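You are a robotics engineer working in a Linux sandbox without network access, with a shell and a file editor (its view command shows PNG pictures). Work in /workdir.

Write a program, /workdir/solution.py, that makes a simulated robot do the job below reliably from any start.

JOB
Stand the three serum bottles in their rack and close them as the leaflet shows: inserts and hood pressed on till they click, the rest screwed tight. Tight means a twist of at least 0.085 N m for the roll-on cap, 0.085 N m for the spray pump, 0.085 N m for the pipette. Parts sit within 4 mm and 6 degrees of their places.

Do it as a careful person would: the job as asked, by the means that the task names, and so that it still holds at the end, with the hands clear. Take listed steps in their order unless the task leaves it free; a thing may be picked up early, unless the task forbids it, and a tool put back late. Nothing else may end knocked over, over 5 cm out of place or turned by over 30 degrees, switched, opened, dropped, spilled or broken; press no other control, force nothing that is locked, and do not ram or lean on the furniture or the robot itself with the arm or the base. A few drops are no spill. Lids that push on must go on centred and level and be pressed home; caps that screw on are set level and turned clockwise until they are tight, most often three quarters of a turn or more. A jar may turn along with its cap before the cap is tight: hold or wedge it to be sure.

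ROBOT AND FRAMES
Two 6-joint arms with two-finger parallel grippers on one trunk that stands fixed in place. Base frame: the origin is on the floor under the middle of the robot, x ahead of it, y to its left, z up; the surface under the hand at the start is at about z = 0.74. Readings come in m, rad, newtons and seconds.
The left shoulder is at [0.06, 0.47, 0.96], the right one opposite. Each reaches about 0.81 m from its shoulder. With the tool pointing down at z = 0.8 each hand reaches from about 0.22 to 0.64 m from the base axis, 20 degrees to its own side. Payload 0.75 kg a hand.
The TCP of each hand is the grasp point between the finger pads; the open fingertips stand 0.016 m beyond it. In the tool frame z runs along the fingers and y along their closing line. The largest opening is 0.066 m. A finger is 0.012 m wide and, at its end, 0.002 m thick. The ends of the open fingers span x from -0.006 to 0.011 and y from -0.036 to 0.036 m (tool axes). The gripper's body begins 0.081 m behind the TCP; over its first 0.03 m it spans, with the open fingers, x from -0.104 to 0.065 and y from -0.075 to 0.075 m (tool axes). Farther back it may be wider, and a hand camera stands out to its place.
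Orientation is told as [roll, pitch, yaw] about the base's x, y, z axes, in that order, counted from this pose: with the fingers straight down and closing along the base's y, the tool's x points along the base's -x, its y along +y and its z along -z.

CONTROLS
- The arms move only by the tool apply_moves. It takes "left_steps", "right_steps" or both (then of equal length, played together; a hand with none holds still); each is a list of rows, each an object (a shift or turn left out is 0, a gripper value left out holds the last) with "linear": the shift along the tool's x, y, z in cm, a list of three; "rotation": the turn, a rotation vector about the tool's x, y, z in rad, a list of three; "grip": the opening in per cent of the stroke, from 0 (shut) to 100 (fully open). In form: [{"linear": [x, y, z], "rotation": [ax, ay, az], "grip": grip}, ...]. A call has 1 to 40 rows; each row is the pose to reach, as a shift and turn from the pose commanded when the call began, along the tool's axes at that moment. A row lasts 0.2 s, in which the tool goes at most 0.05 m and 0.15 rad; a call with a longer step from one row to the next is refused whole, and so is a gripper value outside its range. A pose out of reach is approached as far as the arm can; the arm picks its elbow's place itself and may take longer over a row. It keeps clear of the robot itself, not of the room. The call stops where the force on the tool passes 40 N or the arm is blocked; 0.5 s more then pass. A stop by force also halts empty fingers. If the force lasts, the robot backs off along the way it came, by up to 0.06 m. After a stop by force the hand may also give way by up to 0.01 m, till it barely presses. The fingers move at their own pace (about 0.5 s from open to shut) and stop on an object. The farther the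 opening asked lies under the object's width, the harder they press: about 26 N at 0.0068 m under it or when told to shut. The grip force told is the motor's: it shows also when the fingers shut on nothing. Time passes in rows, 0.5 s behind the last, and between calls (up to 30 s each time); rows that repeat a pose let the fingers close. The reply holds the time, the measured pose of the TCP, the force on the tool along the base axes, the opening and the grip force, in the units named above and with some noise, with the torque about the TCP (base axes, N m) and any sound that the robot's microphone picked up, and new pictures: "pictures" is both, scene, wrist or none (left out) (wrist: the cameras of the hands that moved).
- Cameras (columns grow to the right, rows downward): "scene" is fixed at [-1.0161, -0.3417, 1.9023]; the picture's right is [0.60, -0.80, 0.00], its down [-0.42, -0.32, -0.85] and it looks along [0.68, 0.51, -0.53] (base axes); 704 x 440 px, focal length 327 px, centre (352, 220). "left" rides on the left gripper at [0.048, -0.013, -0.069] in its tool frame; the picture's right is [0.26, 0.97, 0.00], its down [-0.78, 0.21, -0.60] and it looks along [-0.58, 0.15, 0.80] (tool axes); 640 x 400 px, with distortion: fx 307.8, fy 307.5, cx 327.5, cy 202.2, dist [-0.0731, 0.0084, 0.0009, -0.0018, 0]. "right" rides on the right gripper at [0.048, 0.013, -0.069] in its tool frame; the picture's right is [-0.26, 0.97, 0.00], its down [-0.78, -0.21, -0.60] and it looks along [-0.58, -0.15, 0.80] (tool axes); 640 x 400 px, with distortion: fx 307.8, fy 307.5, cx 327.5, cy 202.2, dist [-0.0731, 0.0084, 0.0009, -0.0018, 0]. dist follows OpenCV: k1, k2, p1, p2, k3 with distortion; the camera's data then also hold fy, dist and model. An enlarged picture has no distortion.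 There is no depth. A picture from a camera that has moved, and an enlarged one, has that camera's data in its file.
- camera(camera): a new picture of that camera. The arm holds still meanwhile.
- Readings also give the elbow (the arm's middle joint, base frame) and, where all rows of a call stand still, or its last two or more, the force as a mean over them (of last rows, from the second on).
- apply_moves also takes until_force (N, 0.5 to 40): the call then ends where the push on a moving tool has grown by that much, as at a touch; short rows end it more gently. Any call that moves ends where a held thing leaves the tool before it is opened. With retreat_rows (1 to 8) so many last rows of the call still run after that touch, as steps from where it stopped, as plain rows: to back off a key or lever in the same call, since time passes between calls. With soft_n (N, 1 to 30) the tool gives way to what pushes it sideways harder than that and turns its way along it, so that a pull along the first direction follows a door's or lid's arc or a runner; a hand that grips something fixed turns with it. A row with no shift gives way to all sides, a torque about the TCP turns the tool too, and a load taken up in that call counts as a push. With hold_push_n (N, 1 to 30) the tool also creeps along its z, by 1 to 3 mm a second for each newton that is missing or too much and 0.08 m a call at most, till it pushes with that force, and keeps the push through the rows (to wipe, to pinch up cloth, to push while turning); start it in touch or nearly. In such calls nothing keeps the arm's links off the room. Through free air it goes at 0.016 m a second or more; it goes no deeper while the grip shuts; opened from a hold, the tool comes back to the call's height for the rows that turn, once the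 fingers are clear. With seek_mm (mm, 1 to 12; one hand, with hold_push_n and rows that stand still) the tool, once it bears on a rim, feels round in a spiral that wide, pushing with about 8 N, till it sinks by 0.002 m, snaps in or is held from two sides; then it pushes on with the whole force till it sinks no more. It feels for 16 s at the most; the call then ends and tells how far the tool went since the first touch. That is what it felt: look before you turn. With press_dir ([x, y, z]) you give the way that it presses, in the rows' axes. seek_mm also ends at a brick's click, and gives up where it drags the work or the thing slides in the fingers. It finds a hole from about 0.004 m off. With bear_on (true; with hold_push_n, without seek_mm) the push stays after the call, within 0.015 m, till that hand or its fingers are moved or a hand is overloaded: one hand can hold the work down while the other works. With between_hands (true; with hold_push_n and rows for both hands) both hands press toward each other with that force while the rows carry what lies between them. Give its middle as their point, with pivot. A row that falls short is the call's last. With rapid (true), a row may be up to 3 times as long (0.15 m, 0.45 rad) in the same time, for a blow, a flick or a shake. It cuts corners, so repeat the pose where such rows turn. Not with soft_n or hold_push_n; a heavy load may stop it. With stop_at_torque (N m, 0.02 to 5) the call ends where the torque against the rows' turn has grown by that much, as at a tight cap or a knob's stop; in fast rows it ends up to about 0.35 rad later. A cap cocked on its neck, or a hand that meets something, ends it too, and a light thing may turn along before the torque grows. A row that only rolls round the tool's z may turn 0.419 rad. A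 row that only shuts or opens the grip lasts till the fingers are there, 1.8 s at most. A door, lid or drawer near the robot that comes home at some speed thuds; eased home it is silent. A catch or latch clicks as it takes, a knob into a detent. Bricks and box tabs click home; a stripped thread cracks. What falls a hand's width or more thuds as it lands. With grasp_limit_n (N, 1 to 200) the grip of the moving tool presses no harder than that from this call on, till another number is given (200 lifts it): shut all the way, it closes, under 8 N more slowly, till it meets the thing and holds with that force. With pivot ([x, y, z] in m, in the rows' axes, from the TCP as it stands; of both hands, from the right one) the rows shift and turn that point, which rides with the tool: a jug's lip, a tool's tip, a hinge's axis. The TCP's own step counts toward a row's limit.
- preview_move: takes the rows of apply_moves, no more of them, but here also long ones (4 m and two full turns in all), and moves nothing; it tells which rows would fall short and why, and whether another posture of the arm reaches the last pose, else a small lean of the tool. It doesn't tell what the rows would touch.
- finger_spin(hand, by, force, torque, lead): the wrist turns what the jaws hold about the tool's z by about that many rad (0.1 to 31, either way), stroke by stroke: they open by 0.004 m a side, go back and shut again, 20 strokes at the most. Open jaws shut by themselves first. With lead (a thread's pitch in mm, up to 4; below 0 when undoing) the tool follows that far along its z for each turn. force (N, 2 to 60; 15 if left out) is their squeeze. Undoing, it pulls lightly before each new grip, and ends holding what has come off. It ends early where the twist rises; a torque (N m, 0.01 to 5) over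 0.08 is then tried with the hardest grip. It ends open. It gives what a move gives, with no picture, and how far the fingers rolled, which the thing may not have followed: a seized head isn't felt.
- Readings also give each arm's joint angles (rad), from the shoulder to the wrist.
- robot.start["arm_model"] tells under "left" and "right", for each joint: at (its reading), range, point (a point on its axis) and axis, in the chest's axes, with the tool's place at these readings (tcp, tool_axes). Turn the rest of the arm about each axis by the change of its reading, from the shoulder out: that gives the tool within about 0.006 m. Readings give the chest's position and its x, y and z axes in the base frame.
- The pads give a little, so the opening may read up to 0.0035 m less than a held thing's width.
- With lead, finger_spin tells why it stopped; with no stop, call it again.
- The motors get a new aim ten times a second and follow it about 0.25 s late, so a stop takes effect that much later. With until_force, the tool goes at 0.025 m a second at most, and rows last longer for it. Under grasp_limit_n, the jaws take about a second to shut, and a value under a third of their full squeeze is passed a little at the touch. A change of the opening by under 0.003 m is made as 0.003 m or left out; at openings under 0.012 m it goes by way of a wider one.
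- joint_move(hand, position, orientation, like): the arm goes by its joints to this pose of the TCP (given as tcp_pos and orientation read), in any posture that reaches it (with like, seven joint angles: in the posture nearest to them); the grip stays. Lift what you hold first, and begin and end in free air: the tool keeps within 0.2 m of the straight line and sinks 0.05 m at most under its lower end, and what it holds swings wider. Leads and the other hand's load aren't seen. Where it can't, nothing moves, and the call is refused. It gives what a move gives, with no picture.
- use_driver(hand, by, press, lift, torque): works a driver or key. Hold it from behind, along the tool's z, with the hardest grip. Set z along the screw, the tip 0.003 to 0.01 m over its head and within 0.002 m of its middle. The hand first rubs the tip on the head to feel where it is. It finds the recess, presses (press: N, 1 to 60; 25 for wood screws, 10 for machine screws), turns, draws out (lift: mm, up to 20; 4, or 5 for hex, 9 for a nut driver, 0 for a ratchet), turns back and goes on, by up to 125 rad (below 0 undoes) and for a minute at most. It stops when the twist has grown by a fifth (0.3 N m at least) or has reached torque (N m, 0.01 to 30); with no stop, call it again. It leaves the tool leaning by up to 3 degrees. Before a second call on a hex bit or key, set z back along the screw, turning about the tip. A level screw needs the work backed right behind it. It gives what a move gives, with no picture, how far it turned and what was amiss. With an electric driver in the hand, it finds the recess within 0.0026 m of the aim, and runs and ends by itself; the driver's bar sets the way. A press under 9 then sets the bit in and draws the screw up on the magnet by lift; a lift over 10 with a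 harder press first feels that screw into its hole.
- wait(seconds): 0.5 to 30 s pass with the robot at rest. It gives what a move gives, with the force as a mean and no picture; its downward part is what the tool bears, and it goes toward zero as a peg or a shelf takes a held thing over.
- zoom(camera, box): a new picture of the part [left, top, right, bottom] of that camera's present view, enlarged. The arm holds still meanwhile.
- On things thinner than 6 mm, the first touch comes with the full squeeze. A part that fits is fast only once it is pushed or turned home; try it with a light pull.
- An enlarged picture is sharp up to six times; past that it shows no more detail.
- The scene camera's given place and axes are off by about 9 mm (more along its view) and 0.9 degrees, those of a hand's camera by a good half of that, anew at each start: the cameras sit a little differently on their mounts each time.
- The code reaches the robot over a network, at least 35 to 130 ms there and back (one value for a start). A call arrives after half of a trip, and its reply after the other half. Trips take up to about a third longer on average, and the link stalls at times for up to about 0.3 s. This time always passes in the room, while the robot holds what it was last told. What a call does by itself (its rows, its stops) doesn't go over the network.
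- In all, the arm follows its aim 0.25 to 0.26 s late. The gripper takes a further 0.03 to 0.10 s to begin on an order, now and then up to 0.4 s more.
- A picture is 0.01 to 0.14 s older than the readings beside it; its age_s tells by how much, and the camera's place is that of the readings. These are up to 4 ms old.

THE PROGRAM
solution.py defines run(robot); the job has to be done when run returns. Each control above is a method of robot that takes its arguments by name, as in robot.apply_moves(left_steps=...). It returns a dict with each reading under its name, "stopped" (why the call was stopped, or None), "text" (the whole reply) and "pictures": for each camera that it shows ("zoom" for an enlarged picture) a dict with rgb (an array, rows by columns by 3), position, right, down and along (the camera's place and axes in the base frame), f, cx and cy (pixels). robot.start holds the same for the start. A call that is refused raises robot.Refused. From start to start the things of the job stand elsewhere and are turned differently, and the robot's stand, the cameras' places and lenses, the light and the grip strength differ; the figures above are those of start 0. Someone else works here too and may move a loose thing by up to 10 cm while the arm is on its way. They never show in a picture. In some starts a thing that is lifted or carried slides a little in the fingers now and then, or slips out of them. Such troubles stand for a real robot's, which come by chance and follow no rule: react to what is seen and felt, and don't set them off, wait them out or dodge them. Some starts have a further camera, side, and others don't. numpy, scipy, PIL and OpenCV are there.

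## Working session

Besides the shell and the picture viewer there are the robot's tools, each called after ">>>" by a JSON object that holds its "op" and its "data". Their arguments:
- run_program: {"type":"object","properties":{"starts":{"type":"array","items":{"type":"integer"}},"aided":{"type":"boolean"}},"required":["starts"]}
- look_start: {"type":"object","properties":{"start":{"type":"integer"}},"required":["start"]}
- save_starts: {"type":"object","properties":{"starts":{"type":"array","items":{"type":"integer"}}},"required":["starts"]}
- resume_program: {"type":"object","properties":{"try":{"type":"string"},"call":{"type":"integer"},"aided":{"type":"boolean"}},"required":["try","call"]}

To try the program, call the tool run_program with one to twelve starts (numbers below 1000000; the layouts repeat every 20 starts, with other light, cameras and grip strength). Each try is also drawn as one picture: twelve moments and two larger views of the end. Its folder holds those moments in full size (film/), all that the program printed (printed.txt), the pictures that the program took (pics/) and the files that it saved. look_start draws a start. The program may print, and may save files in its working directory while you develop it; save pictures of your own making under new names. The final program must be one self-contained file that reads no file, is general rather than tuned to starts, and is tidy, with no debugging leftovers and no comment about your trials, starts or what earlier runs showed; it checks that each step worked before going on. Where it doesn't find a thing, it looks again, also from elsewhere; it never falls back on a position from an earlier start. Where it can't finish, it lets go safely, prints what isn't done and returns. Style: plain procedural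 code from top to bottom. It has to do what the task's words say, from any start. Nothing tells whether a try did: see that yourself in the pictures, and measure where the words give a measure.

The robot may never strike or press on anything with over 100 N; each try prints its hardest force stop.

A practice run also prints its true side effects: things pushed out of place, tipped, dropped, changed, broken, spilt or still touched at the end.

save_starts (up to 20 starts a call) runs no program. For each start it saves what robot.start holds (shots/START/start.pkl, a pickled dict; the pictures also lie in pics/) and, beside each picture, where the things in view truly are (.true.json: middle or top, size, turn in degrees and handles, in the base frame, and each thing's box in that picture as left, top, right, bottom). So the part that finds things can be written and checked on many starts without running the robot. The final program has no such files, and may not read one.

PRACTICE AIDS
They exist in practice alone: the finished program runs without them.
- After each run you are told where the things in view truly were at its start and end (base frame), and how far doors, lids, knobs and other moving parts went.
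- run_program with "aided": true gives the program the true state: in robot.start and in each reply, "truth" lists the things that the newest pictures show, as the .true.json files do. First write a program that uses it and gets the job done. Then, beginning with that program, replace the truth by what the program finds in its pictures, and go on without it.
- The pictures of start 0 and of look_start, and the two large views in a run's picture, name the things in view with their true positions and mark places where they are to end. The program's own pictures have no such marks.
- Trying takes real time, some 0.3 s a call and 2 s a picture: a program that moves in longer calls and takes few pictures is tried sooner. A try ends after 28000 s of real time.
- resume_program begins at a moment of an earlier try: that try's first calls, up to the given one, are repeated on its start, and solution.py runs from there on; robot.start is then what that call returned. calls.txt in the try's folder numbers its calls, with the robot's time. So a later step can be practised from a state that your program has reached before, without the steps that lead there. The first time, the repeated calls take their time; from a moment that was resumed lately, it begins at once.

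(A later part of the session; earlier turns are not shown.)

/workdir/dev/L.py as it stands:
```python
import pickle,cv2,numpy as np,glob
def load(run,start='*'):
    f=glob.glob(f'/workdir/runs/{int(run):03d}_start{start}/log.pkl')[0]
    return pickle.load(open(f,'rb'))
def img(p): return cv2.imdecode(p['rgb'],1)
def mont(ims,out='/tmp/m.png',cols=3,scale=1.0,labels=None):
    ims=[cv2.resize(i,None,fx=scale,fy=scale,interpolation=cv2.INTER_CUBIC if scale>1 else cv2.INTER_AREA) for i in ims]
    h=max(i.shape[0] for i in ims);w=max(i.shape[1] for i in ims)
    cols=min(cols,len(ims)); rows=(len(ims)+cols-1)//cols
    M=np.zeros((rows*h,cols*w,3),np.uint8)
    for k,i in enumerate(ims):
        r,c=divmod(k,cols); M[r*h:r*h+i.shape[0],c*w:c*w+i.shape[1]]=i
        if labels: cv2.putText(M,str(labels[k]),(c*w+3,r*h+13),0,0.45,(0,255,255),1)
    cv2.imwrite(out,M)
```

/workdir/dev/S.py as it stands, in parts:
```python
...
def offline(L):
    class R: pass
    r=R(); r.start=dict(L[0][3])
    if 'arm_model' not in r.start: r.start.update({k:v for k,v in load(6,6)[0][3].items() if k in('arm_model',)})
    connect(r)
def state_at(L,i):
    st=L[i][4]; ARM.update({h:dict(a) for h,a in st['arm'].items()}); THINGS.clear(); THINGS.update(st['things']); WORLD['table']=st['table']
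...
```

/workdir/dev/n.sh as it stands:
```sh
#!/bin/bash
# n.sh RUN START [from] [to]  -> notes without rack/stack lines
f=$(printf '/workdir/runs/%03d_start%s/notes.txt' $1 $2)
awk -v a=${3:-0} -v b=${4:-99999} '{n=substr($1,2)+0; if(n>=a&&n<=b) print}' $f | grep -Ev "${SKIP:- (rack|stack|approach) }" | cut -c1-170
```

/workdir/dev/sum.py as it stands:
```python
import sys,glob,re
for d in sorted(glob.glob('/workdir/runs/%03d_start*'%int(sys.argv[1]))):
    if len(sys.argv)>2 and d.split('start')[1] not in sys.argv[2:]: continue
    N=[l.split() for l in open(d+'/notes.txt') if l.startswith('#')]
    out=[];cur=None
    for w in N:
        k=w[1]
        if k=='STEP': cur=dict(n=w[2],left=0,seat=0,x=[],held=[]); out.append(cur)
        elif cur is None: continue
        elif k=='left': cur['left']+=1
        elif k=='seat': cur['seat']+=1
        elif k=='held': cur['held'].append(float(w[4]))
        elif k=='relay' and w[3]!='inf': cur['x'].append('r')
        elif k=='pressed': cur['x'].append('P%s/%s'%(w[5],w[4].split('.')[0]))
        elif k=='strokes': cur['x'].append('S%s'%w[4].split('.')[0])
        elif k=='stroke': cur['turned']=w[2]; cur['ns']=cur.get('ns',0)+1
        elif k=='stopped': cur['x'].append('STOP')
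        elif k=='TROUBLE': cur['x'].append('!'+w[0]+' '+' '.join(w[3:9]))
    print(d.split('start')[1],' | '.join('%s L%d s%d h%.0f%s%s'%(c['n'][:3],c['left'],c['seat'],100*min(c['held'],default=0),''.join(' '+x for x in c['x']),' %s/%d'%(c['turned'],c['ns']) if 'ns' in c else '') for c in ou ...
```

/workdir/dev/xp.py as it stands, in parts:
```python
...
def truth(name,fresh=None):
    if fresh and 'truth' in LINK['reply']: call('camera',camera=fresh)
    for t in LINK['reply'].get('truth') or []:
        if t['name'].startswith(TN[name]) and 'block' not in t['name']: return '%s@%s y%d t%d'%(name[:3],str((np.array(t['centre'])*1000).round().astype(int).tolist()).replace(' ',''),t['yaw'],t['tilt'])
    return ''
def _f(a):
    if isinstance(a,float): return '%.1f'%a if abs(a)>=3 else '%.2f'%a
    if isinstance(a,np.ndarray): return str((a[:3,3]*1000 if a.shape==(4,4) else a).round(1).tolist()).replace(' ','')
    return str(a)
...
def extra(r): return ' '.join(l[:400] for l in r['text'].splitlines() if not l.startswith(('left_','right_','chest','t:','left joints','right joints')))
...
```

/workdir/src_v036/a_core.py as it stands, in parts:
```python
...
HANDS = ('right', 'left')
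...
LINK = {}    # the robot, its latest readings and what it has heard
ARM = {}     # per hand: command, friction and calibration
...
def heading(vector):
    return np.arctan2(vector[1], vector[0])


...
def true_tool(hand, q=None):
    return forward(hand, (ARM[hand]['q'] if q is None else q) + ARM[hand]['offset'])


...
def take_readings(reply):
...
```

>>> {"op": "run_program", "data": {"starts": [57,58,87,76,80,81,79,73,83,84,85,86], "aided": true}}

```text
start 57: the program ran to its end; ended at 2187 s after 1198 calls; force stops 0; side effects: none; picture: runs/036_start57/film.png
truly, at the start (base frame, m): bottle rack middle [0.498, -0.195, 0.757], turned -180.0 degrees; lemon serum bottle middle [0.536, -0.1, 0.776], turned 70.0 degrees; rose serum bottle middle [0.434, -0.078, 0.776], turned 113.0 degrees; turmeric serum bottle middle [0.315, -0.174, 0.776], turned -17.0 degrees; roller ball middle [0.313, -0.098, 0.749], turned -145.0 degrees; roll-on cap middle [0.427, -0.45, 0.753], turned 115.0 degrees; spray pump middle [0.34, -0.239, 0.753], turned 169.0 degrees; pump hood middle [0.439, 0.013, 0.753], turned -54.0 degrees; neck wiper middle [0.291, 0.05, 0.746], turned -169.0 degrees; pipette middle [0.516, -0.015, 0.753], turned 93.0 degrees; pipette block middle [0.46, -0.34, 0.766], turned -90.0 degrees; honey pot middle [0.35, 0.165, 0.766], turned -90.0 degrees; flour pot middle [0.44, 0.165, 0.763], turned -90.0 degrees; juice beaker middle [0.35, 0.245, 0.765], turned -90.0 degrees; cork stopper middle [0.525, 0.165, 0.75], turned -90.0 degrees; strainer middle [0.45, 0.245, 0.75], turned -90.0 degrees
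truly, at the end (base frame, m): bottle rack middle [0.499, -0.195, 0.757], turned 180.0 degrees; lemon serum bottle middle [0.558, -0.195, 0.788], turned -2.0 degrees; rose serum bottle middle [0.499, -0.195, 0.788], turned 88.0 degrees; turmeric serum bottle middle [0.439, -0.195, 0.788], turned -3.0 degrees; spray pump middle [0.499, -0.195, 0.807], turned 101.0 degrees; pump hood middle [0.499, -0.195, 0.841], turned -72.0 degrees; pipette middle [0.439, -0.195, 0.811], turned 97.0 degrees; pipette block middle [0.46, -0.34, 0.766], turned -90.0 degrees; mask board middle [0.475, 0.45, 0.76], turned -90.0 degrees; juice beaker middle [0.35, 0.245, 0.765], turned -90.0 degrees
The turmeric has slipped out of the fingers.
All three bottles stand closed in the rack.

start 58: the program ran to its end; ended at 2904 s after 1523 calls; force stops 0; side effects: none; picture: runs/036_start58/film.png
truly, at the start (base frame, m): bottle rack middle [0.468, 0.055, 0.757], turned 178.0 degrees; lemon serum bottle middle [0.308, -0.312, 0.776], turned -6.0 degrees; rose serum bottle middle [0.382, -0.136, 0.776], turned 46.0 degrees; turmeric serum bottle middle [0.36, -0.031, 0.776], turned 40.0 degrees; roll-on cap middle [0.466, -0.166, 0.753], turned 160.0 degrees; spray pump middle [0.303, -0.202, 0.753], turned 137.0 degrees; pump hood middle [0.452, -0.103, 0.753], turned -47.0 degrees; neck wiper middle [0.395, -0.263, 0.746], turned -124.0 degrees; pipette middle [0.516, -0.244, 0.753], turned 29.0 degrees; honey pot middle [0.3, 0.165, 0.766], turned -90.0 degrees; flour pot middle [0.39, 0.165, 0.763], turned -90.0 degrees; pipette block middle [0.41, -0.34, 0.766], turned -90.0 degrees; cork stopper middle [0.475, 0.165, 0.75], turned -90.0 degrees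; juice beaker middle [0.3, 0.245, 0.765], turned -90.0 degrees; strainer middle [0.4, 0.245, 0.75], turned -90.0 degrees; reamer cone middle [0.5, 0.245, 0.764], turned -90.0 degrees
truly, at the end (base frame, m): bottle rack middle [0.468, 0.055, 0.757], turned 178.0 degrees; lemon serum bottle middle [0.528, 0.053, 0.788], turned 85.0 degrees; rose serum bottle middle [0.469, 0.055, 0.788], turned -2.0 degrees; turmeric serum bottle middle [0.408, 0.057, 0.788], turned 85.0 degrees; roll-on cap middle [0.528, 0.053, 0.827], turned -1.0 degrees; spray pump middle [0.469, 0.055, 0.807], turned -101.0 degrees; pump hood middle [0.469, 0.055, 0.841], turned 12.0 degrees; pipette middle [0.408, 0.057, 0.811], turned -129.0 degrees; pipette block middle [0.41, -0.34, 0.766], turned -90.0 degrees; mask board middle [0.425, 0.45, 0.76], turned -90.0 degrees; juice beaker middle [0.3, 0.245, 0.765], turned -90.0 degrees; strainer middle [0.4, 0.245, 0.75], turned -90.0 degrees; reamer cone middle [0.5, 0.245, 0.764], turned -90.0 degrees; paste bowl middle [0.395, 0.69, 0.764], turned -90.0 degrees; flour pot middle [0.39, 0.165, 0.763], turned -90.0 degrees
The cap is no longer where it was.
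All three bottles stand closed in the rack.

start 87: the program ran to its end; ended at 2055 s after 1168 calls; force stops 0; side effects: none; picture: runs/036_start87/film.png
truly, at the start (base frame, m): bottle rack middle [0.57, -0.235, 0.757], turned -87.0 degrees; lemon serum bottle middle [0.44, -0.201, 0.776], turned -62.0 degrees; rose serum bottle middle [0.531, 0.057, 0.776], turned 154.0 degrees; turmeric serum bottle middle [0.592, -0.005, 0.776], turned -41.0 degrees; roller ball middle [0.496, -0.264, 0.749], turned 144.0 degrees; roll-on cap middle [0.417, -0.457, 0.753], turned 102.0 degrees; spray pump middle [0.428, -0.103, 0.753], turned -65.0 degrees; pump hood middle [0.671, -0.231, 0.753], turned 151.0 degrees; neck wiper middle [0.501, -0.136, 0.746], turned 101.0 degrees; pipette middle [0.675, -0.305, 0.753], turned 28.0 degrees; honey pot middle [0.45, 0.115, 0.766], turned -90.0 degrees; pipette block middle [0.56, -0.39, 0.766], turned -90.0 degrees; juice beaker middle [0.45, 0.195, 0.765], turned -90.0 degrees; flour pot middle [0.54, 0.115, 0.763], turned -90.0 degrees; strainer middle [0.55, 0.195, 0.75], turned -90.0 degrees; cut lemon middle [0.425, 0.3, 0.757], turned -90.0 degrees
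truly, at the end (base frame, m): bottle rack middle [0.57, -0.235, 0.757], turned -87.0 degrees; lemon serum bottle middle [0.567, -0.175, 0.788], turned -90.0 degrees; rose serum bottle middle [0.569, -0.236, 0.788], turned -88.0 degrees; turmeric serum bottle middle [0.572, -0.295, 0.788], turned 180.0 degrees; roll-on cap middle [0.567, -0.175, 0.827], turned -89.0 degrees; spray pump middle [0.569, -0.236, 0.807], turned -178.0 degrees; pump hood middle [0.569, -0.236, 0.841], turned 153.0 degrees; pipette middle [0.572, -0.295, 0.811], turned -44.0 degrees; stirring spoon middle [0.431, 0.49, 0.761], turned -90.0 degrees; spoon rest middle [0.43, 0.495, 0.747], turned -90.0 degrees; cut lemon middle [0.425, 0.3, 0.757], turned -90.0 degrees; pipette block middle [0.56, -0.39, 0.766], turned -90.0 degrees; mask board middle [0.575, 0.4, 0.76], turned -90.0 degrees; juice beaker middle [0.45, 0.195, 0.765], turned -90.0 degrees; paste bowl middle [0.545, 0.64, 0.764], turned -90.0 degrees
All three bottles stand closed in the rack.

start 76: the program ran to its end; ended at 1636 s after 822 calls; force stops 0; side effects: none; picture: runs/036_start76/film.png
truly, at the start (base frame, m): bottle rack middle [0.471, -0.193, 0.757], turned -92.0 degrees; lemon serum bottle middle [0.321, -0.041, 0.776], turned -89.0 degrees; rose serum bottle middle [0.46, 0.046, 0.776], turned 27.0 degrees; turmeric serum bottle middle [0.564, -0.036, 0.776], turned -17.0 degrees; roller ball middle [0.591, -0.21, 0.749], turned -44.0 degrees; roll-on cap middle [0.395, -0.113, 0.753], turned -26.0 degrees; spray pump middle [0.32, -0.242, 0.753], turned -41.0 degrees; pump hood middle [0.599, -0.148, 0.753], turned -92.0 degrees; neck wiper middle [0.41, -0.035, 0.746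], turned 128.0 degrees; pipette middle [0.449, -0.45, 0.753], turned 122.0 degrees; honey pot middle [0.35, 0.165, 0.766], turned -90.0 degrees; flour pot middle [0.44, 0.165, 0.763], turned -90.0 degrees; juice beaker middle [0.35, 0.245, 0.765], turned -90.0 degrees; cork stopper middle [0.525, 0.165, 0.75], turned -90.0 degrees; strainer middle [0.45, 0.245, 0.75], turned -90.0 degrees; pipette block middle [0.46, -0.34, 0.766], turned -90.0 degrees
truly, at the end (base frame, m): bottle rack middle [0.471, -0.193, 0.757], turned -92.0 degrees; lemon serum bottle middle [0.476, -0.13, 0.791], turned -92.0 degrees; rose serum bottle middle [0.471, -0.192, 0.788], turned 177.0 degrees; turmeric serum bottle middle [0.469, -0.252, 0.788], turned 178.0 degrees; roll-on cap middle [0.48, -0.127, 0.83], turned -34.0 degrees; spray pump middle [0.32, -0.242, 0.753], turned -41.0 degrees; pump hood middle [0.599, -0.148, 0.753], turned -92.0 degrees; neck wiper middle [0.469, -0.252, 0.822], turned 110.0 degrees; pipette middle [0.449, -0.45, 0.753], turned 122.0 degrees; cut lemon middle [0.325, 0.35, 0.757], turned -90.0 degrees; pipette block middle [0.46, -0.34, 0.766], turned -90.0 degrees; spoon rest middle [0.33, 0.545, 0.747], turned -90.0 degrees; mask board middle [0.475, 0.45, 0.76], turned -90.0 degrees; juice beaker middle [0.35, 0.245, 0.765], turned -90.0 degrees; strainer middle [0.45, 0.245, 0.75], turned -90.0 degrees; honey pot middle [0.35, 0.165, 0.766], turned -90.0 degrees
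The hand could not turn about the cap.
The cap does not sit in its place.
The cap does not sit in its place.
The cap does not sit in its place.
The cap does not sit in its place.
The cap does not sit in its place.
The cap does not sit in its place.
The cap does not sit in its place.
Not done: cap, pump, hood, pipette

start 80: the program ran to its end; ended at 2280 s after 1265 calls; force stops 0; side effects: none; picture: runs/036_start80/film.png
truly, at the start (base frame, m): bottle rack middle [0.594, -0.198, 0.757], turned 148.0 degrees; lemon serum bottle middle [0.571, 0.103, 0.776], turned -77.0 degrees; rose serum bottle middle [0.456, -0.215, 0.776], turned 6.0 degrees; turmeric serum bottle middle [0.576, -0.033, 0.776], turned 145.0 degrees; roller ball middle [0.435, -0.26, 0.749], turned 10.0 degrees; roll-on cap middle [0.515, -0.024, 0.753], turned 141.0 degrees; spray pump middle [0.399, -0.103, 0.753], turned 169.0 degrees; pump hood middle [0.403, -0.329, 0.753], turned -41.0 degrees; pipette middle [0.653, -0.415, 0.753], turned 30.0 degrees; stirring spoon middle [0.431, 0.54, 0.761], turned -90.0 degrees; spoon rest middle [0.43, 0.545, 0.747], turned -90.0 degrees; paste bowl middle [0.545, 0.69, 0.764], turned -90.0 degrees; pipette block middle [0.56, -0.34, 0.766], turned -90.0 degrees; round brush middle [0.675, 0.663, 0.81], turned -90.0 degrees; mask board middle [0.575, 0.45, 0.76], turned -90.0 degrees; cut lemon middle [0.425, 0.35, 0.757], turned -90.0 degrees
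truly, at the end (base frame, m): bottle rack middle [0.594, -0.198, 0.757], turned 148.0 degrees; lemon serum bottle middle [0.645, -0.23, 0.788], turned -35.0 degrees; rose serum bottle middle [0.594, -0.198, 0.788], turned 56.0 degrees; turmeric serum bottle middle [0.543, -0.166, 0.788], turned -125.0 degrees; roll-on cap middle [0.645, -0.23, 0.827], turned -105.0 degrees; pump hood middle [0.594, -0.198, 0.841], turned -104.0 degrees; pipette middle [0.543, -0.166, 0.811], turned 157.0 degrees; stirring spoon middle [0.431, 0.54, 0.761], turned -90.0 degrees; cut lemon middle [0.425, 0.35, 0.757], turned -90.0 degrees; spoon rest middle [0.43, 0.545, 0.747], turned -90.0 degrees; juice beaker middle [0.45, 0.245, 0.765], turned -90.0 degrees; pipette block middle [0.56, -0.34, 0.766], turned -90.0 degrees; mask board middle [0.575, 0.45, 0.76], turned -90.0 degrees; honey pot middle [0.45, 0.165, 0.766], turned -90.0 degrees
All three bottles stand closed in the rack.

start 81: the program ran to its end; ended at 2366 s after 1363 calls; force stops 0; side effects: none; picture: runs/036_start81/film.png
truly, at the start (base frame, m): bottle rack middle [0.52, -0.011, 0.757], turned 73.0 degrees; lemon serum bottle middle [0.588, -0.155, 0.776], turned -24.0 degrees; rose serum bottle middle [0.407, -0.106, 0.776], turned 147.0 degrees; turmeric serum bottle middle [0.587, -0.282, 0.776], turned 100.0 degrees; roller ball middle [0.342, -0.102, 0.749], turned 142.0 degrees; spray pump middle [0.389, -0.242, 0.753], turned 140.0 degrees; pump hood middle [0.425, -0.038, 0.753], turned 159.0 degrees; pipette middle [0.372, -0.43, 0.753], turned 55.0 degrees; honey pot middle [0.35, 0.165, 0.766], turned -90.0 degrees; pipette block middle [0.46, -0.34, 0.766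], turned -90.0 degrees; flour pot middle [0.44, 0.165, 0.763], turned -90.0 degrees; juice beaker middle [0.35, 0.245, 0.765], turned -90.0 degrees; cork stopper middle [0.525, 0.165, 0.75], turned -90.0 degrees; strainer middle [0.45, 0.245, 0.75], turned -90.0 degrees; reamer cone middle [0.55, 0.245, 0.764], turned -90.0 degrees; serum leaflet middle [0.74, -0.256, 0.873], turned -92.0 degrees
truly, at the end (base frame, m): bottle rack middle [0.52, -0.011, 0.757], turned 74.0 degrees; lemon serum bottle middle [0.502, -0.068, 0.788], turned 71.0 degrees; rose serum bottle middle [0.52, -0.011, 0.788], turned 72.0 degrees; turmeric serum bottle middle [0.537, 0.047, 0.788], turned -109.0 degrees; roll-on cap middle [0.502, -0.068, 0.827], turned -80.0 degrees; spray pump middle [0.52, -0.011, 0.807], turned 176.0 degrees; pump hood middle [0.52, -0.011, 0.841], turned 153.0 degrees; pipette middle [0.537, 0.047, 0.811], turned 77.0 degrees; pipette block middle [0.46, -0.34, 0.766], turned -90.0 degrees; mask board middle [0.475, 0.45, 0.76], turned -90.0 degrees; juice beaker middle [0.35, 0.245, 0.765], turned -90.0 degrees; strainer middle [0.45, 0.245, 0.75], turned -90.0 degrees; honey pot middle [0.35, 0.165, 0.766], turned -90.0 degrees; paste bowl middle [0.445, 0.69, 0.764], turned -90.0 degrees; flour pot middle [0.44, 0.165, 0.763], turned -90.0 degrees
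The lemon has slipped out of the fingers.
The lemon does not sit in its place.
All three bottles stand closed in the rack.

start 79: the program ran to its end; ended at 3812 s after 1373 calls; force stops 0; side effects: none; picture: runs/036_start79/film.png
truly, at the start (base frame, m): bottle rack middle [0.47, -0.22, 0.757], turned -90.0 degrees; lemon serum bottle middle [0.434, -0.064, 0.776], turned 53.0 degrees; rose serum bottle middle [0.513, -0.006, 0.776], turned 110.0 degrees; turmeric serum bottle middle [0.379, -0.157, 0.776], turned -64.0 degrees; roller ball middle [0.429, 0.024, 0.749], turned 134.0 degrees; roll-on cap middle [0.545, -0.323, 0.753], turned 114.0 degrees; spray pump middle [0.321, -0.248, 0.753], turned -67.0 degrees; pump hood middle [0.577, -0.204, 0.753], turned -36.0 degrees; neck wiper middle [0.325, -0.062, 0.746], turned -54.0 degrees; pipette middle [0.366, -0.504, 0.753], turned -57.0 degrees; honey pot middle [0.35, 0.115, 0.766], turned -90.0 degrees; flour pot middle [0.44, 0.115, 0.763], turned -90.0 degrees; juice beaker middle [0.35, 0.195, 0.765], turned -90.0 degrees; strainer middle [0.45, 0.195, 0.75], turned -90.0 degrees; cork stopper middle [0.525, 0.115, 0.75], turned -90.0 degrees; pipette block middle [0.46, -0.39, 0.766], turned -90.0 degrees
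truly, at the end (base frame, m): bottle rack middle [0.47, -0.22, 0.757], turned -90.0 degrees; lemon serum bottle middle [0.47, -0.16, 0.788], turned 90.0 degrees; rose serum bottle middle [0.47, -0.22, 0.788], turned -90.0 degrees; turmeric serum bottle middle [0.469, -0.28, 0.788], turned 0.0 degrees; roller ball middle [0.475, -0.513, 0.748], turned -117.0 degrees; roll-on cap middle [0.545, -0.323, 0.753], turned 114.0 degrees; spray pump middle [0.313, -0.262, 0.752], turned -166.0 degrees; pump hood middle [0.577, -0.204, 0.753], turned -36.0 degrees; pipette middle [0.366, -0.504, 0.753], turned -57.0 degrees; stirring spoon middle [0.331, 0.49, 0.761], turned -90.0 degrees; spoon rest middle [0.33, 0.495, 0.747], turned -90.0 degrees; pipette block middle [0.46, -0.39, 0.766], turned -90.0 degrees; cut lemon middle [0.325, 0.3, 0.757], turned -90.0 degrees; mask board middle [0.475, 0.4, 0.76], turned -90.0 degrees; juice beaker middle [0.35, 0.195, 0.765], turned -90.0 degrees; paste bowl middle [0.445, 0.64, 0.764], turned -90.0 degrees
The roller has slid too far in the fingers.
The roller was not found.
The roller was not found.
The roller was not found.
The roller was not found.
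The roller was not found.
The roller was not found.
The roller has slid too far in the fingers.
Not done: roller, wiper, cap, pump, hood, pipette

start 73: the program ran to its end; ended at 1905 s after 1059 calls; force stops 0; side effects: none; picture: runs/036_start73/film.png
truly, at the start (base frame, m): bottle rack middle [0.47, -0.17, 0.757], turned -90.0 degrees; lemon serum bottle middle [0.346, -0.404, 0.776], turned 173.0 degrees; rose serum bottle middle [0.55, -0.019, 0.776], turned -32.0 degrees; turmeric serum bottle middle [0.367, -0.184, 0.776], turned -89.0 degrees; roller ball middle [0.337, 0.02, 0.749], turned 174.0 degrees; roll-on cap middle [0.553, -0.157, 0.753], turned -8.0 degrees; spray pump middle [0.377, -0.277, 0.753], turned 2.0 degrees; pump hood middle [0.565, -0.309, 0.753], turned 110.0 degrees; pipette middle [0.291, -0.26, 0.753], turned -72.0 degrees; pipette block middle [0.46, -0.34, 0.766], turned -90.0 degrees; honey pot middle [0.35, 0.165, 0.766], turned -90.0 degrees; flour pot middle [0.44, 0.165, 0.763], turned -90.0 degrees; juice beaker middle [0.35, 0.245, 0.765], turned -90.0 degrees; cork stopper middle [0.525, 0.165, 0.75], turned -90.0 degrees; strainer middle [0.45, 0.245, 0.75], turned -90.0 degrees; reamer cone middle [0.55, 0.245, 0.764], turned -90.0 degrees
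truly, at the end (base frame, m): bottle rack middle [0.47, -0.17, 0.757], turned -90.0 degrees; lemon serum bottle middle [0.47, -0.11, 0.788], turned -93.0 degrees; rose serum bottle middle [0.47, -0.17, 0.788], turned -92.0 degrees; turmeric serum bottle middle [0.47, -0.23, 0.788], turned -3.0 degrees; roller ball middle [0.47, -0.11, 0.828], turned 143.0 degrees; roll-on cap middle [0.47, -0.11, 0.827], turned 132.0 degrees; spray pump middle [0.47, -0.17, 0.807], turned -78.0 degrees; pump hood middle [0.47, -0.17, 0.841], turned -70.0 degrees; neck wiper middle [0.47, -0.23, 0.822], turned 123.0 degrees; pipette middle [0.47, -0.23, 0.811], turned -47.0 degrees; stirring spoon middle [0.33, 0.54, 0.761], turned -90.0 degrees; cut lemon middle [0.325, 0.351, 0.757], turned -90.0 degrees; spoon rest middle [0.33, 0.545, 0.747], turned -90.0 degrees; pipette block middle [0.46, -0.34, 0.766], turned -90.0 degrees; mask board middle [0.475, 0.45, 0.76], turned -90.0 degrees; juice beaker middle [0.35, 0.245, 0.765], turned -90.0 degrees
All three bottles stand closed in the rack.

start 83: the program ran to its end; ended at 2065 s after 1138 calls; force stops 0; side effects: none; picture: runs/036_start83/film.png
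truly, at the start (base frame, m): bottle rack middle [0.478, -0.208, 0.757], turned 93.0 degrees; lemon serum bottle middle [0.359, -0.113, 0.776], turned -57.0 degrees; rose serum bottle middle [0.343, -0.045, 0.776], turned 147.0 degrees; turmeric serum bottle middle [0.489, 0.076, 0.776], turned -34.0 degrees; roller ball middle [0.573, -0.126, 0.749], turned -150.0 degrees; roll-on cap middle [0.574, -0.215, 0.753], turned 67.0 degrees; spray pump middle [0.378, -0.239, 0.753], turned -82.0 degrees; pump hood middle [0.416, -0.043, 0.753], turned 93.0 degrees; neck wiper middle [0.398, 0.108, 0.746], turned 178.0 degrees; pipette middle [0.494, -0.012, 0.753], turned -115.0 degrees; honey pot middle [0.35, 0.165, 0.766], turned -90.0 degrees; flour pot middle [0.44, 0.165, 0.763], turned -90.0 degrees; juice beaker middle [0.35, 0.245, 0.765], turned -90.0 degrees; cork stopper middle [0.525, 0.165, 0.75], turned -90.0 degrees; strainer middle [0.45, 0.245, 0.75], turned -90.0 degrees; pipette block middle [0.46, -0.34, 0.766], turned -90.0 degrees
truly, at the end (base frame, m): bottle rack middle [0.478, -0.208, 0.757], turned 93.0 degrees; lemon serum bottle middle [0.481, -0.268, 0.788], turned 0.0 degrees; rose serum bottle middle [0.478, -0.207, 0.788], turned 91.0 degrees; turmeric serum bottle middle [0.475, -0.148, 0.788], turned 0.0 degrees; roll-on cap middle [0.481, -0.268, 0.827], turned 71.0 degrees; spray pump middle [0.478, -0.207, 0.807], turned 174.0 degrees; pump hood middle [0.478, -0.207, 0.841], turned 81.0 degrees; neck wiper middle [0.475, -0.148, 0.822], turned 151.0 degrees; pipette middle [0.475, -0.148, 0.811], turned 126.0 degrees; stirring spoon middle [0.33, 0.54, 0.761], turned -90.0 degrees; cut lemon middle [0.325, 0.351, 0.757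], turned -90.0 degrees; spoon rest middle [0.33, 0.545, 0.747], turned -90.0 degrees; pipette block middle [0.46, -0.34, 0.766], turned -90.0 degrees; mask board middle [0.475, 0.45, 0.76], turned -90.0 degrees; juice beaker middle [0.35, 0.245, 0.765], turned -90.0 degrees; strainer middle [0.45, 0.245, 0.75], turned -90.0 degrees
All three bottles stand closed in the rack.

start 84: the program ran to its end; ended at 1084 s after 438 calls; force stops 0; side effects: none; picture: runs/036_start84/film.png
truly, at the start (base frame, m): bottle rack middle [0.438, -0.201, 0.757], turned 103.0 degrees; lemon serum bottle middle [0.401, 0.107, 0.776], turned -173.0 degrees; rose serum bottle middle [0.582, -0.175, 0.776], turned -65.0 degrees; turmeric serum bottle middle [0.321, -0.072, 0.776], turned -49.0 degrees; roll-on cap middle [0.487, -0.062, 0.753], turned 114.0 degrees; spray pump middle [0.571, -0.268, 0.753], turned -55.0 degrees; pump hood middle [0.577, 0.002, 0.753], turned -47.0 degrees; pipette middle [0.522, -0.445, 0.753], turned 87.0 degrees; honey pot middle [0.35, 0.165, 0.766], turned -90.0 degrees; flour pot middle [0.44, 0.165, 0.763], turned -90.0 degrees; juice beaker middle [0.35, 0.245, 0.765], turned -90.0 degrees; pipette block middle [0.46, -0.34, 0.766], turned -90.0 degrees; cork stopper middle [0.525, 0.165, 0.75], turned -90.0 degrees; strainer middle [0.45, 0.245, 0.75], turned -90.0 degrees; cut lemon middle [0.325, 0.35, 0.757], turned -90.0 degrees
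truly, at the end (base frame, m): bottle rack middle [0.438, -0.201, 0.757], turned 103.0 degrees; lemon serum bottle middle [0.451, -0.26, 0.788], turned -76.0 degrees; rose serum bottle middle [0.438, -0.201, 0.788], turned -77.0 degrees; turmeric serum bottle middle [0.424, -0.143, 0.788], turned 14.0 degrees; roller ball middle [0.273, 0.004, 0.748], turned 12.0 degrees; roll-on cap middle [0.487, -0.062, 0.753], turned 114.0 degrees; spray pump middle [0.571, -0.268, 0.753], turned -55.0 degrees; pump hood middle [0.577, 0.002, 0.753], turned -47.0 degrees; pipette middle [0.522, -0.445, 0.753], turned 87.0 degrees; stirring spoon middle [0.331, 0.54, 0.761], turned -90.0 degrees; cut lemon middle [0.325, 0.35, 0.757], turned -90.0 degrees; pipette block middle [0.46, -0.34, 0.766], turned -90.0 degrees; spoon rest middle [0.33, 0.545, 0.747], turned -90.0 degrees; mask board middle [0.475, 0.45, 0.76], turned -90.0 degrees; juice beaker middle [0.35, 0.245, 0.765], turned -90.0 degrees; strainer middle [0.45, 0.245, 0.75], turned -90.0 degrees
The roller can neither be taken nor pushed clear.
The roller can neither be taken nor pushed clear.
The roller can neither be taken nor pushed clear.
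The roller can neither be taken nor pushed clear.
The roller can neither be taken nor pushed clear.
The roller can neither be taken nor pushed clear.
The roller can neither be taken nor pushed clear.
The roller can neither be taken nor pushed clear.
Not done: roller, wiper, cap, pump, hood, pipette

start 85: the program ran to its end; ended at 2228 s after 1222 calls; force stops 0; side effects: none; picture: runs/036_start85/film.png
truly, at the start (base frame, m): bottle rack middle [0.483, -0.101, 0.757], turned -104.0 degrees; lemon serum bottle middle [0.308, -0.215, 0.776], turned -90.0 degrees; rose serum bottle middle [0.583, 0.021, 0.776], turned -120.0 degrees; turmeric serum bottle middle [0.473, -0.263, 0.776], turned 2.0 degrees; roller ball middle [0.368, -0.004, 0.749], turned 139.0 degrees; roll-on cap middle [0.394, -0.422, 0.753], turned 158.0 degrees; spray pump middle [0.341, -0.118, 0.753], turned -133.0 degrees; pump hood middle [0.327, 0.059, 0.753], turned -77.0 degrees; neck wiper middle [0.383, -0.211, 0.746], turned -8.0 degrees; pipette middle [0.37, -0.273, 0.753], turned -13.0 degrees; honey pot middle [0.35, 0.165, 0.766], turned -90.0 degrees; flour pot middle [0.44, 0.165, 0.763], turned -90.0 degrees; juice beaker middle [0.35, 0.245, 0.765], turned -90.0 degrees; cork stopper middle [0.525, 0.165, 0.75], turned -90.0 degrees; strainer middle [0.45, 0.245, 0.75], turned -90.0 degrees; pipette block middle [0.46, -0.34, 0.766], turned -90.0 degrees
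truly, at the end (base frame, m): bottle rack middle [0.483, -0.101, 0.757], turned -104.0 degrees; lemon serum bottle middle [0.498, -0.043, 0.788], turned 163.0 degrees; rose serum bottle middle [0.483, -0.101, 0.788], turned 74.0 degrees; turmeric serum bottle middle [0.468, -0.16, 0.788], turned 73.0 degrees; roll-on cap middle [0.498, -0.043, 0.827], turned -66.0 degrees; spray pump middle [0.483, -0.101, 0.807], turned -96.0 degrees; pump hood middle [0.483, -0.101, 0.841], turned -91.0 degrees; pipette middle [0.468, -0.16, 0.811], turned -40.0 degrees; stirring spoon middle [0.331, 0.54, 0.761], turned -90.0 degrees; cut lemon middle [0.325, 0.35, 0.757], turned -90.0 degrees; pipette block middle [0.46, -0.34, 0.766], turned -90.0 degrees; spoon rest middle [0.33, 0.545, 0.747], turned -90.0 degrees; mask board middle [0.475, 0.45, 0.76], turned -90.0 degrees; juice beaker middle [0.35, 0.245, 0.765], turned -90.0 degrees; strainer middle [0.45, 0.245, 0.75], turned -90.0 degrees; honey pot middle [0.35, 0.165, 0.766], turned -90.0 degrees
All three bottles stand closed in the rack.

start 86: the program ran to its end; ended at 2421 s after 1320 calls; force stops 0; side effects: none; picture: runs/036_start86/film.png
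truly, at the start (base frame, m): bottle rack middle [0.467, -0.068, 0.757], turned 93.0 degrees; lemon serum bottle middle [0.555, 0.049, 0.776], turned -28.0 degrees; rose serum bottle middle [0.335, -0.076, 0.776], turned -62.0 degrees; turmeric serum bottle middle [0.385, 0.072, 0.776], turned 176.0 degrees; roller ball middle [0.391, -0.104, 0.749], turned 109.0 degrees; roll-on cap middle [0.463, -0.238, 0.753], turned -102.0 degrees; spray pump middle [0.326, -0.197, 0.753], turned -19.0 degrees; pump hood middle [0.345, -0.298, 0.753], turned -67.0 degrees; neck wiper middle [0.413, -0.231, 0.746], turned -72.0 degrees; pipette middle [0.434, -0.474, 0.753], turned -74.0 degrees; honey pot middle [0.35, 0.165, 0.766], turned -90.0 degrees; flour pot middle [0.44, 0.165, 0.763], turned -90.0 degrees; pipette block middle [0.46, -0.34, 0.766], turned -90.0 degrees; juice beaker middle [0.35, 0.245, 0.765], turned -90.0 degrees; cork stopper middle [0.525, 0.165, 0.75], turned -90.0 degrees; strainer middle [0.45, 0.245, 0.75], turned -90.0 degrees
truly, at the end (base frame, m): bottle rack middle [0.467, -0.067, 0.757], turned 94.0 degrees; lemon serum bottle middle [0.47, -0.127, 0.788], turned -89.0 degrees; rose serum bottle middle [0.467, -0.067, 0.788], turned -88.0 degrees; turmeric serum bottle middle [0.463, -0.007, 0.788], turned -179.0 degrees; roll-on cap middle [0.47, -0.127, 0.827], turned 132.0 degrees; spray pump middle [0.467, -0.067, 0.807], turned 174.0 degrees; pump hood middle [0.467, -0.067, 0.841], turned -63.0 degrees; pipette middle [0.463, -0.007, 0.811], turned 140.0 degrees; stirring spoon middle [0.331, 0.54, 0.761], turned -90.0 degrees; cut lemon middle [0.325, 0.35, 0.757], turned -90.0 degrees; pipette block middle [0.46, -0.34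, 0.766], turned -90.0 degrees; spoon rest middle [0.33, 0.545, 0.747], turned -90.0 degrees; mask board middle [0.475, 0.45, 0.76], turned -90.0 degrees; honey pot middle [0.35, 0.165, 0.766], turned -90.0 degrees; reamer cone middle [0.55, 0.245, 0.764], turned -90.0 degrees; flour pot middle [0.44, 0.165, 0.763], turned -90.0 degrees
The roller cannot be put in its place as it is held.
All three bottles stand closed in the rack.
```

```bash
cd /workdir/dev; python3 sum.py 36 | cut -c1-520; SKIP=' (rack|stack|approach|held) ' ./n.sh 36 76 500 680
```

```text
57 ros L2 s2 h92 | lem L3 s2 h88 | tur L0 s0 h92 !#293 turmeric has slipped out of the | tur L2 s2 h94 r | rol L1 s2 h98 P20/0 | wip L1 s2 h95 P23/0 | cap L2 s4 h99 r S0 13.2/5 | pum L2 s4 h92 r S0 12.7/6 | hoo L2 s2 h94 P17/0 | pip L2 s4 h98 r S0 12.8/7
58 ros L1 s2 h87 r | lem L3 s2 h86 r | tur L1 s2 h90 | rol L1 s2 h92 r P23/16 | wip L1 s2 h99 P20/0 | cap L0 s0 h0 r !#580 cap is no longer where it | cap L2 s4 h96 r S16 19.9/22 | pum L2 s4 h82 r S0 13.9/6 | hoo L2 s2 h98 P20/10 | pip L2 s4 h96 r S0 15.5/6
73 ros L1 s2 h88 | lem L1 s2 h91 | tur L1 s2 h93 | rol L1 s2 h90 r P17/0 | wip L1 s2 h92 P26/0 | cap L2 s4 h71 r S0 13.1/5 | pum L2 s4 h84 r S0 12.7/5 | hoo L2 s3 h98 P17/0 | pip L2 s4 h95 r S0 12.8/7
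76 ros L1 s2 h88 | lem L1 s2 h97 | tur L3 s2 h94 r | rol L1 s2 h95 r P17/0 | wip L1 s2 h94 P20/0 | cap L2 s2 h99 r S0 STOP !#639 hand could not turn about the 13.2/4 | cap L0 s5 h0 !#666 cap does not sit in its | cap L0 s5 h0 !#690 cap does not sit in its | cap L0 s5 h0 !#715 cap does not sit in its | cap L0 s5 h0 !#740 cap does not sit in its | cap L0 s5 h0 !#765 cap does not sit in its | cap L0 s5 h0 !#792 cap does not sit in its | cap L0 s5 h0 !#818 cap does not sit in its
79 ros L6 s2 h90 | lem L1 s2 h92 | tur L11 s2 h92 | rol L0 s0 h42 r !#473 roller has slid too far in | rol L0 s0 h0 !#597 roller was not found | rol L0 s0 h0 !#705 roller was not found | rol L0 s0 h0 !#812 roller was not found | rol L0 s0 h88 r r !#1096 roller was not found | rol L0 s0 h0 !#1196 roller was not found | rol L0 s0 h0 !#1296 roller was not found | rol L0 s0 h65 !#1359 roller has slid too far in
80 ros L1 s2 h82 | lem L1 s2 h87 r | tur L1 s2 h93 r | rol L1 s2 h88 r P17/22 | wip L1 s2 h94 P17/10 | cap L2 s4 h98 r S16 15.4/16 | pum L2 s4 h85 r S10 13.1/10 | hoo L2 s2 h91 P17/16 | pip L2 s4 h99 r S0 12.7/6
81 ros L2 s2 h86 | lem L0 s0 h79 !#221 lemon has slipped out of the | lem L0 s5 h0 !#247 lemon does not sit in its | lem L1 s2 h86 r r | tur L1 s2 h86 r | rol L1 s2 h85 P20/10 | wip L1 s2 h91 P17/22 | cap L2 s5 h99 r S10 14.4/11 | pum L2 s4 h91 r S22 15.2/16 | hoo L2 s2 h99 P17/28 | pip L2 s4 h90 r S22 15.3/16
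83 ros L3 s2 h92 | lem L2 s2 h92 | tur L2 s2 h90 r | rol L3 s2 h78 r P20/0 | wip L1 s2 h92 P20/0 | cap L2 s4 h97 r S0 12.9/5 | pum L2 s4 h87 r S0 14.0/6 | hoo L2 s2 h96 P20/0 | pip L2 s4 h97 S0 13.0/5
84 ros L1 s2 h89 | lem L1 s2 h89 r | tur L2 s2 h87 | rol L0 s0 h0 !#347 roller can neither be taken nor | rol L0 s0 h0 !#358 roller can neither be taken nor | rol L0 s0 h0 !#371 roller can neither be taken nor | rol L0 s0 h0 !#384 roller can neither be taken nor | rol L0 s0 h0 !#396 roller can neither be taken nor | rol L0 s0 h0 !#409 roller can neither be taken nor | rol L0 s0 h0 !#421 roller can neither be taken nor | rol L0 s0 h0 !#434 roller can neither be taken nor
85 ros L1 s2 h85 r | lem L1 s2 h88 | tur L4 s2 h89 | rol L1 s2 h91 r P20/16 | wip L1 s2 h96 P26/0 | cap L2 s4 h96 r S16 15.4/11 | pum L2 s4 h79 r S0 12.9/5 | hoo L2 s2 h90 P20/10 | pip L2 s4 h94 r S0 12.8/5
86 ros L1 s2 h94 | lem L2 s2 h91 r | tur L4 s2 h84 | rol L0 s0 h94 r !#425 roller cannot be put in its | rol L1 s2 h95 P17/0 | wip L1 s2 h93 P23/16 | cap L2 s4 h99 r S0 13.3/5 | pum L2 s4 h94 S0 13.7/6 | hoo L2 s2 h97 P20/10 | pip L2 s4 h99 r S16 16.7/18
87 ros L1 s2 h91 r | lem L1 s2 h91 | tur L1 s2 h92 r | rol L1 s2 h90 r P17/10 | wip L1 s2 h97 P23/0 | cap L2 s4 h99 S10 15.8/12 | pum L2 s4 h89 r S0 13.8/6 | hoo L2 s2 h99 P23/10 | pip L2 s4 h97 r S0 13.0/5
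#517 inspect cap 1.00 1.00 [351.0,-176.1,753.2]
#517 direct cap 2.30 right -45.0
#541 left cap 29.0 [-0.3,0.0] 27.6 cap@[473,-134,855] y-46 t0 lem@[473,-133,788] y-93 t0
#560 left cap 22.0 [-0.3,0.0] 5.7 cap@[473,-133,833] y-44 t0 lem@[473,-133,788] y-92 t0
#565 seat cap 1.00 1.00 [-0.0,0.5,6.1] 0.17 cap@[474,-133,833] y-44 t0
#568 seat cap 1.00 1.00 [0.0,0.7,6.3] 0.58 cap@[474,-133,833] y-44 t0
#568 strokes cap right 0.00 3.3
#587 stroke 3.3 4 6 6 5 4 4 5 3 cap@[474,-132,832] y130 t1 ] y-94 t1
#601 stroke 6.6 3 1 -1 2 2 6 2 4 cap@[474,-134,830] y-58 t1 ] y-94 t1
#616 stroke 9.9 4 3 1 -3 2 0 4 0 cap@[474,-134,829] y116 t1 ] y-94 t1
#629 stroke 13.2 2 2 6 3 -0 7 9 8 cap@[473,-133,827] y-34 t1 ] y-95 t1
#639 TROUBLE the hand could not turn about the cap 
#642 STEP cap
#644 seat cap 0.63 0 [1.5,1.7,17.9] 0.46 cap@[480,-127,830] y-34 t8
#647 seat cap 0.69 0.95 [-1.0,-1.3,22.7] 2.61 cap@[480,-127,830] y-34 t8
#650 seat cap 0.28 0.74 [2.0,-1.2,-4.1] 0.58 cap@[480,-127,830] y-34 t8
#654 seat cap 0.34 0.58 [0.4,0.1,0.7] 0.67 cap@[480,-127,830] y-34 t8
#657 seat cap 0.57 0.65 [-3.0,2.2,12.4] 2.82 cap@[480,-127,830] y-34 t8
#666 anchor right 0.77 [-1.0,0.7,-0.4,-10.4] 1 rac@[471,-193,757] y-92 t0
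#666 TROUBLE the cap does not sit in its place 
#668 STEP cap
#670 seat cap 0.17 0.06 [-1.8,2.6,9.2] 0.34 cap@[480,-127,830] y-34 t8
#673 seat cap 0.36 0.53 [2.8,0.4,7.4] 1.10 cap@[480,-127,830] y-34 t8
#676 seat cap 0.44 0.68 [-1.6,3.5,9.8] 2.79 cap@[480,-127,830] y-34 t8
#679 seat cap 0.82 1.00 [3.4,1.9,5.6] 2.68 cap@[480,-127,830] y-34 t8
```

```bash
cd /workdir/dev; cat > m8.py <<'EOF'
from S import *
from S import _f
import sys
run,st,a,b=map(int,sys.argv[1:5]); names=sys.argv[5:]
L=load(run,st); offline(L)
for i in range(a,b+1):
    l=L[i]; r=l[3]
    if 'right_tcp_pos' not in r: 
        LINK['reply']=r; print(i,l[0],*[truth(n) for n in names]); continue
    state_at(L,min(i+1,len(L)-1)); take_readings(r)
    h=([h for h in HANDS if h+'_steps' in l[2] or l[2].get('hand')==h]+['right'])[0]
    T=true_tool(h)
    print(i,l[1].split('/',2)[-1][-26:],h[0],_f(T),'y%.0f'%np.degrees(heading(T[:3,0])),'w%.1f'%(ARM[h]['width']*1000),'F',_f(ARM[h]['force']),'T',_f(np.array(r[h+'_torque'])*100),*[truth(n) for n in names],extra(r)[:150])
EOF
python3 m8.py 36 76 618 643 cap lemon
```

```text
618 screw/stroke/set_fingers r [469.9,-128.7,843.7] y127 w37.3 F [-1.8,-1.4,-0.7] T [1.0,-12.0,-1.0] cap@[473,-133,828] y116 t0 lem@[473,-133,788] y-93 t0 
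619 screw/stroke/swing/follow r [470.7,-128.8,844.3] y-44 w37.3 F [-5.6,-4.6,0.0] T [12.0,-16.0,2.0] cap@[473,-133,828] y116 t0 lem@[473,-133,788] y-93 t0 
620 screw/stroke/set_fingers r [471.0,-128.6,845.0] y-44 w24.3 F [-1.3,-1.4,0.4] T [-10.0,3.0,-2.0] cap@[474,-132,829] y117 t1 lem@[474,-132,788] y-92 t1 
621 screw/stroke/swing/follow r [471.1,-129.0,844.1] y-67 w24.1 F [-1.1,0.6,4.3] T [1.0,-4.0,3.0] cap@[474,-132,828] y94 t1 lem@[474,-132,788] y-92 t1 
622 screw/stroke/swing/follow r [470.8,-129.2,844.0] y-91 w24.1 F [-3.3,-3.3,1.8] T [4.0,-5.0,1.0] cap@[474,-132,828] y70 t1 lem@[474,-132,788] y-92 t1 
623 screw/stroke/swing/follow r [470.5,-129.1,843.8] y-114 w24.1 F [-2.8,-3.4,2.3] T [1.0,0.0,4.0] cap@[475,-132,828] y47 t1 lem@[474,-132,788] y-92 t1 
624 screw/stroke/swing/follow r [470.3,-129.3,842.7] y-138 w24.1 F [-7.0,-5.9,2.0] T [9.0,-9.0,6.0] cap@[474,-132,828] y23 t1 lem@[474,-133,788] y-93 t1 
625 screw/stroke/swing/follow r [470.4,-129.1,842.5] y-162 w24.1 F [0.1,0.4,3.0] T [-6.0,4.0,-2.0] cap@[475,-133,828] y0 t1 lem@[474,-133,788] y-93 t1 
626 screw/stroke/swing/follow r [469.9,-129.1,842.2] y175 w24.1 F [-1.1,-0.8,2.5] T [6.0,-13.0,1.0] cap@[474,-133,827] y-24 t1 lem@[474,-133,788] y-94 t1 
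627 screw/stroke/swing/follow r [470.1,-129.6,841.9] y151 w24.5 F [0.4,-0.2,1.3] T [2.0,9.0,11.0] cap@[473,-133,827] y-33 t0 lem@[473,-133,788] y-95 t0 
628 screw/stroke/swing/follow r [471.6,-130.9,841.9] y127 w24.3 F [-6.2,-5.0,0.3] T [11.0,-18.0,10.0] cap@[473,-133,827] y-34 t1 lem@[473,-133,788] y-95 t1 
629 camera cap@[473,-133,827] y-34 t1 lem@[473,-133,788] y-95 t1
630 screw/stroke/relax/follow r [471.6,-130.8,842.1] y127 w24.1 F [-6.0,-4.4,-0.2] T [4.0,-13.0,0.0] cap@[473,-133,827] y-34 t1 lem@[473,-133,788] y-94 t1 
631 screw/stroke/set_fingers r [472.2,-130.5,842.8] y127 w37.3 F [-4.4,-3.7,-1.0] T [6.0,-12.0,3.0] cap@[473,-133,827] y-33 t0 lem@[473,-133,788] y-94 t0 
632 screw/stroke/swing/follow r [470.6,-130.1,842.0] y-44 w37.3 F [-2.0,-2.2,-0.3] T [7.0,-13.0,2.0] cap@[473,-133,827] y-33 t0 lem@[473,-133,788] y-94 t0 
633 stroke/settle/slide/follow r [470.9,-129.7,843.2] y-44 w37.3 F [-1.9,-2.0,0.1] T [3.0,-8.0,4.0] cap@[473,-133,827] y-33 t0 lem@[473,-133,788] y-94 t0 
634 stroke/settle/slide/follow r [470.7,-130.0,841.9] y-44 w37.3 F [-4.6,-2.8,-0.4] T [9.0,-15.0,6.0] cap@[473,-133,827] y-33 t0 lem@[473,-133,788] y-94 t0 
635 screw/stroke/set_fingers r [470.9,-129.9,842.2] y-44 w24.1 F [-1.2,-1.2,-0.2] T [1.0,-5.0,0.0] cap@[473,-133,827] y-33 t1 lem@[473,-133,788] y-94 t1 
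636 screw/stroke/swing/follow r [471.3,-131.3,842.2] y-67 w23.9 F [-2.4,-3.2,4.1] T [7.0,2.0,3.0] cap@[473,-132,827] y-34 t1 lem@[473,-133,788] y-94 t1 
637 screw/stroke/swing/follow r [471.2,-132.0,842.1] y-91 w21.2 F [0.3,-1.7,5.6] T [-11.0,20.0,5.0] cap@[474,-127,828] y-32 t6 lem@[474,-131,789] y-92 t6 
638 screw/stroke/swing/follow r [470.4,-133.7,842.1] y-115 w16.7 F [-9.3,-9.0,1.8] T [17.0,-3.0,1.0] cap@[479,-126,829] y-33 t9 lem@[475,-130,790] y-92 t9 
639 screw/stroke/swing/follow r [470.1,-134.6,842.2] y-139 w0.0 F [-0.4,-0.4,4.4] T [14.0,-20.0,2.0] cap@[487,-126,831] y-34 t13 lem@[480,-130,793] y-91 t13 stopped in row 6 (right hand): the held thing left the tool; the commanded pose is now the measured one
640 follow r [468.9,-134.8,842.5] y-139 w0.0 F [-2.7,-2.1,-2.5] T [9.0,-17.0,5.0] cap@[486,-126,831] y-34 t12 lem@[479,-130,793] y-91 t12 
641 set_fingers r [469.9,-135.4,843.2] y-139 w12.1 F [1.9,1.4,-1.5] T [-2.0,14.0,8.0] cap@[484,-125,831] y-34 t11 lem@[478,-130,792] y-92 t11 
642 follow r [469.4,-132.2,897.8] y-139 w12.1 F [-3.7,-3.2,-1.6] T [4.0,-14.0,3.0] cap@[480,-127,830] y-34 t8 lem@[476,-130,791] y-92 t8 
643 check_seat/look r [469.5,-132.2,898.0] y-139 w12.1 F [-2.2,-1.8,-1.3] T [6.0,-7.0,2.0] cap@[480,-127,830] y-34 t8 lem@[476,-130,791] y-92 t8 
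```

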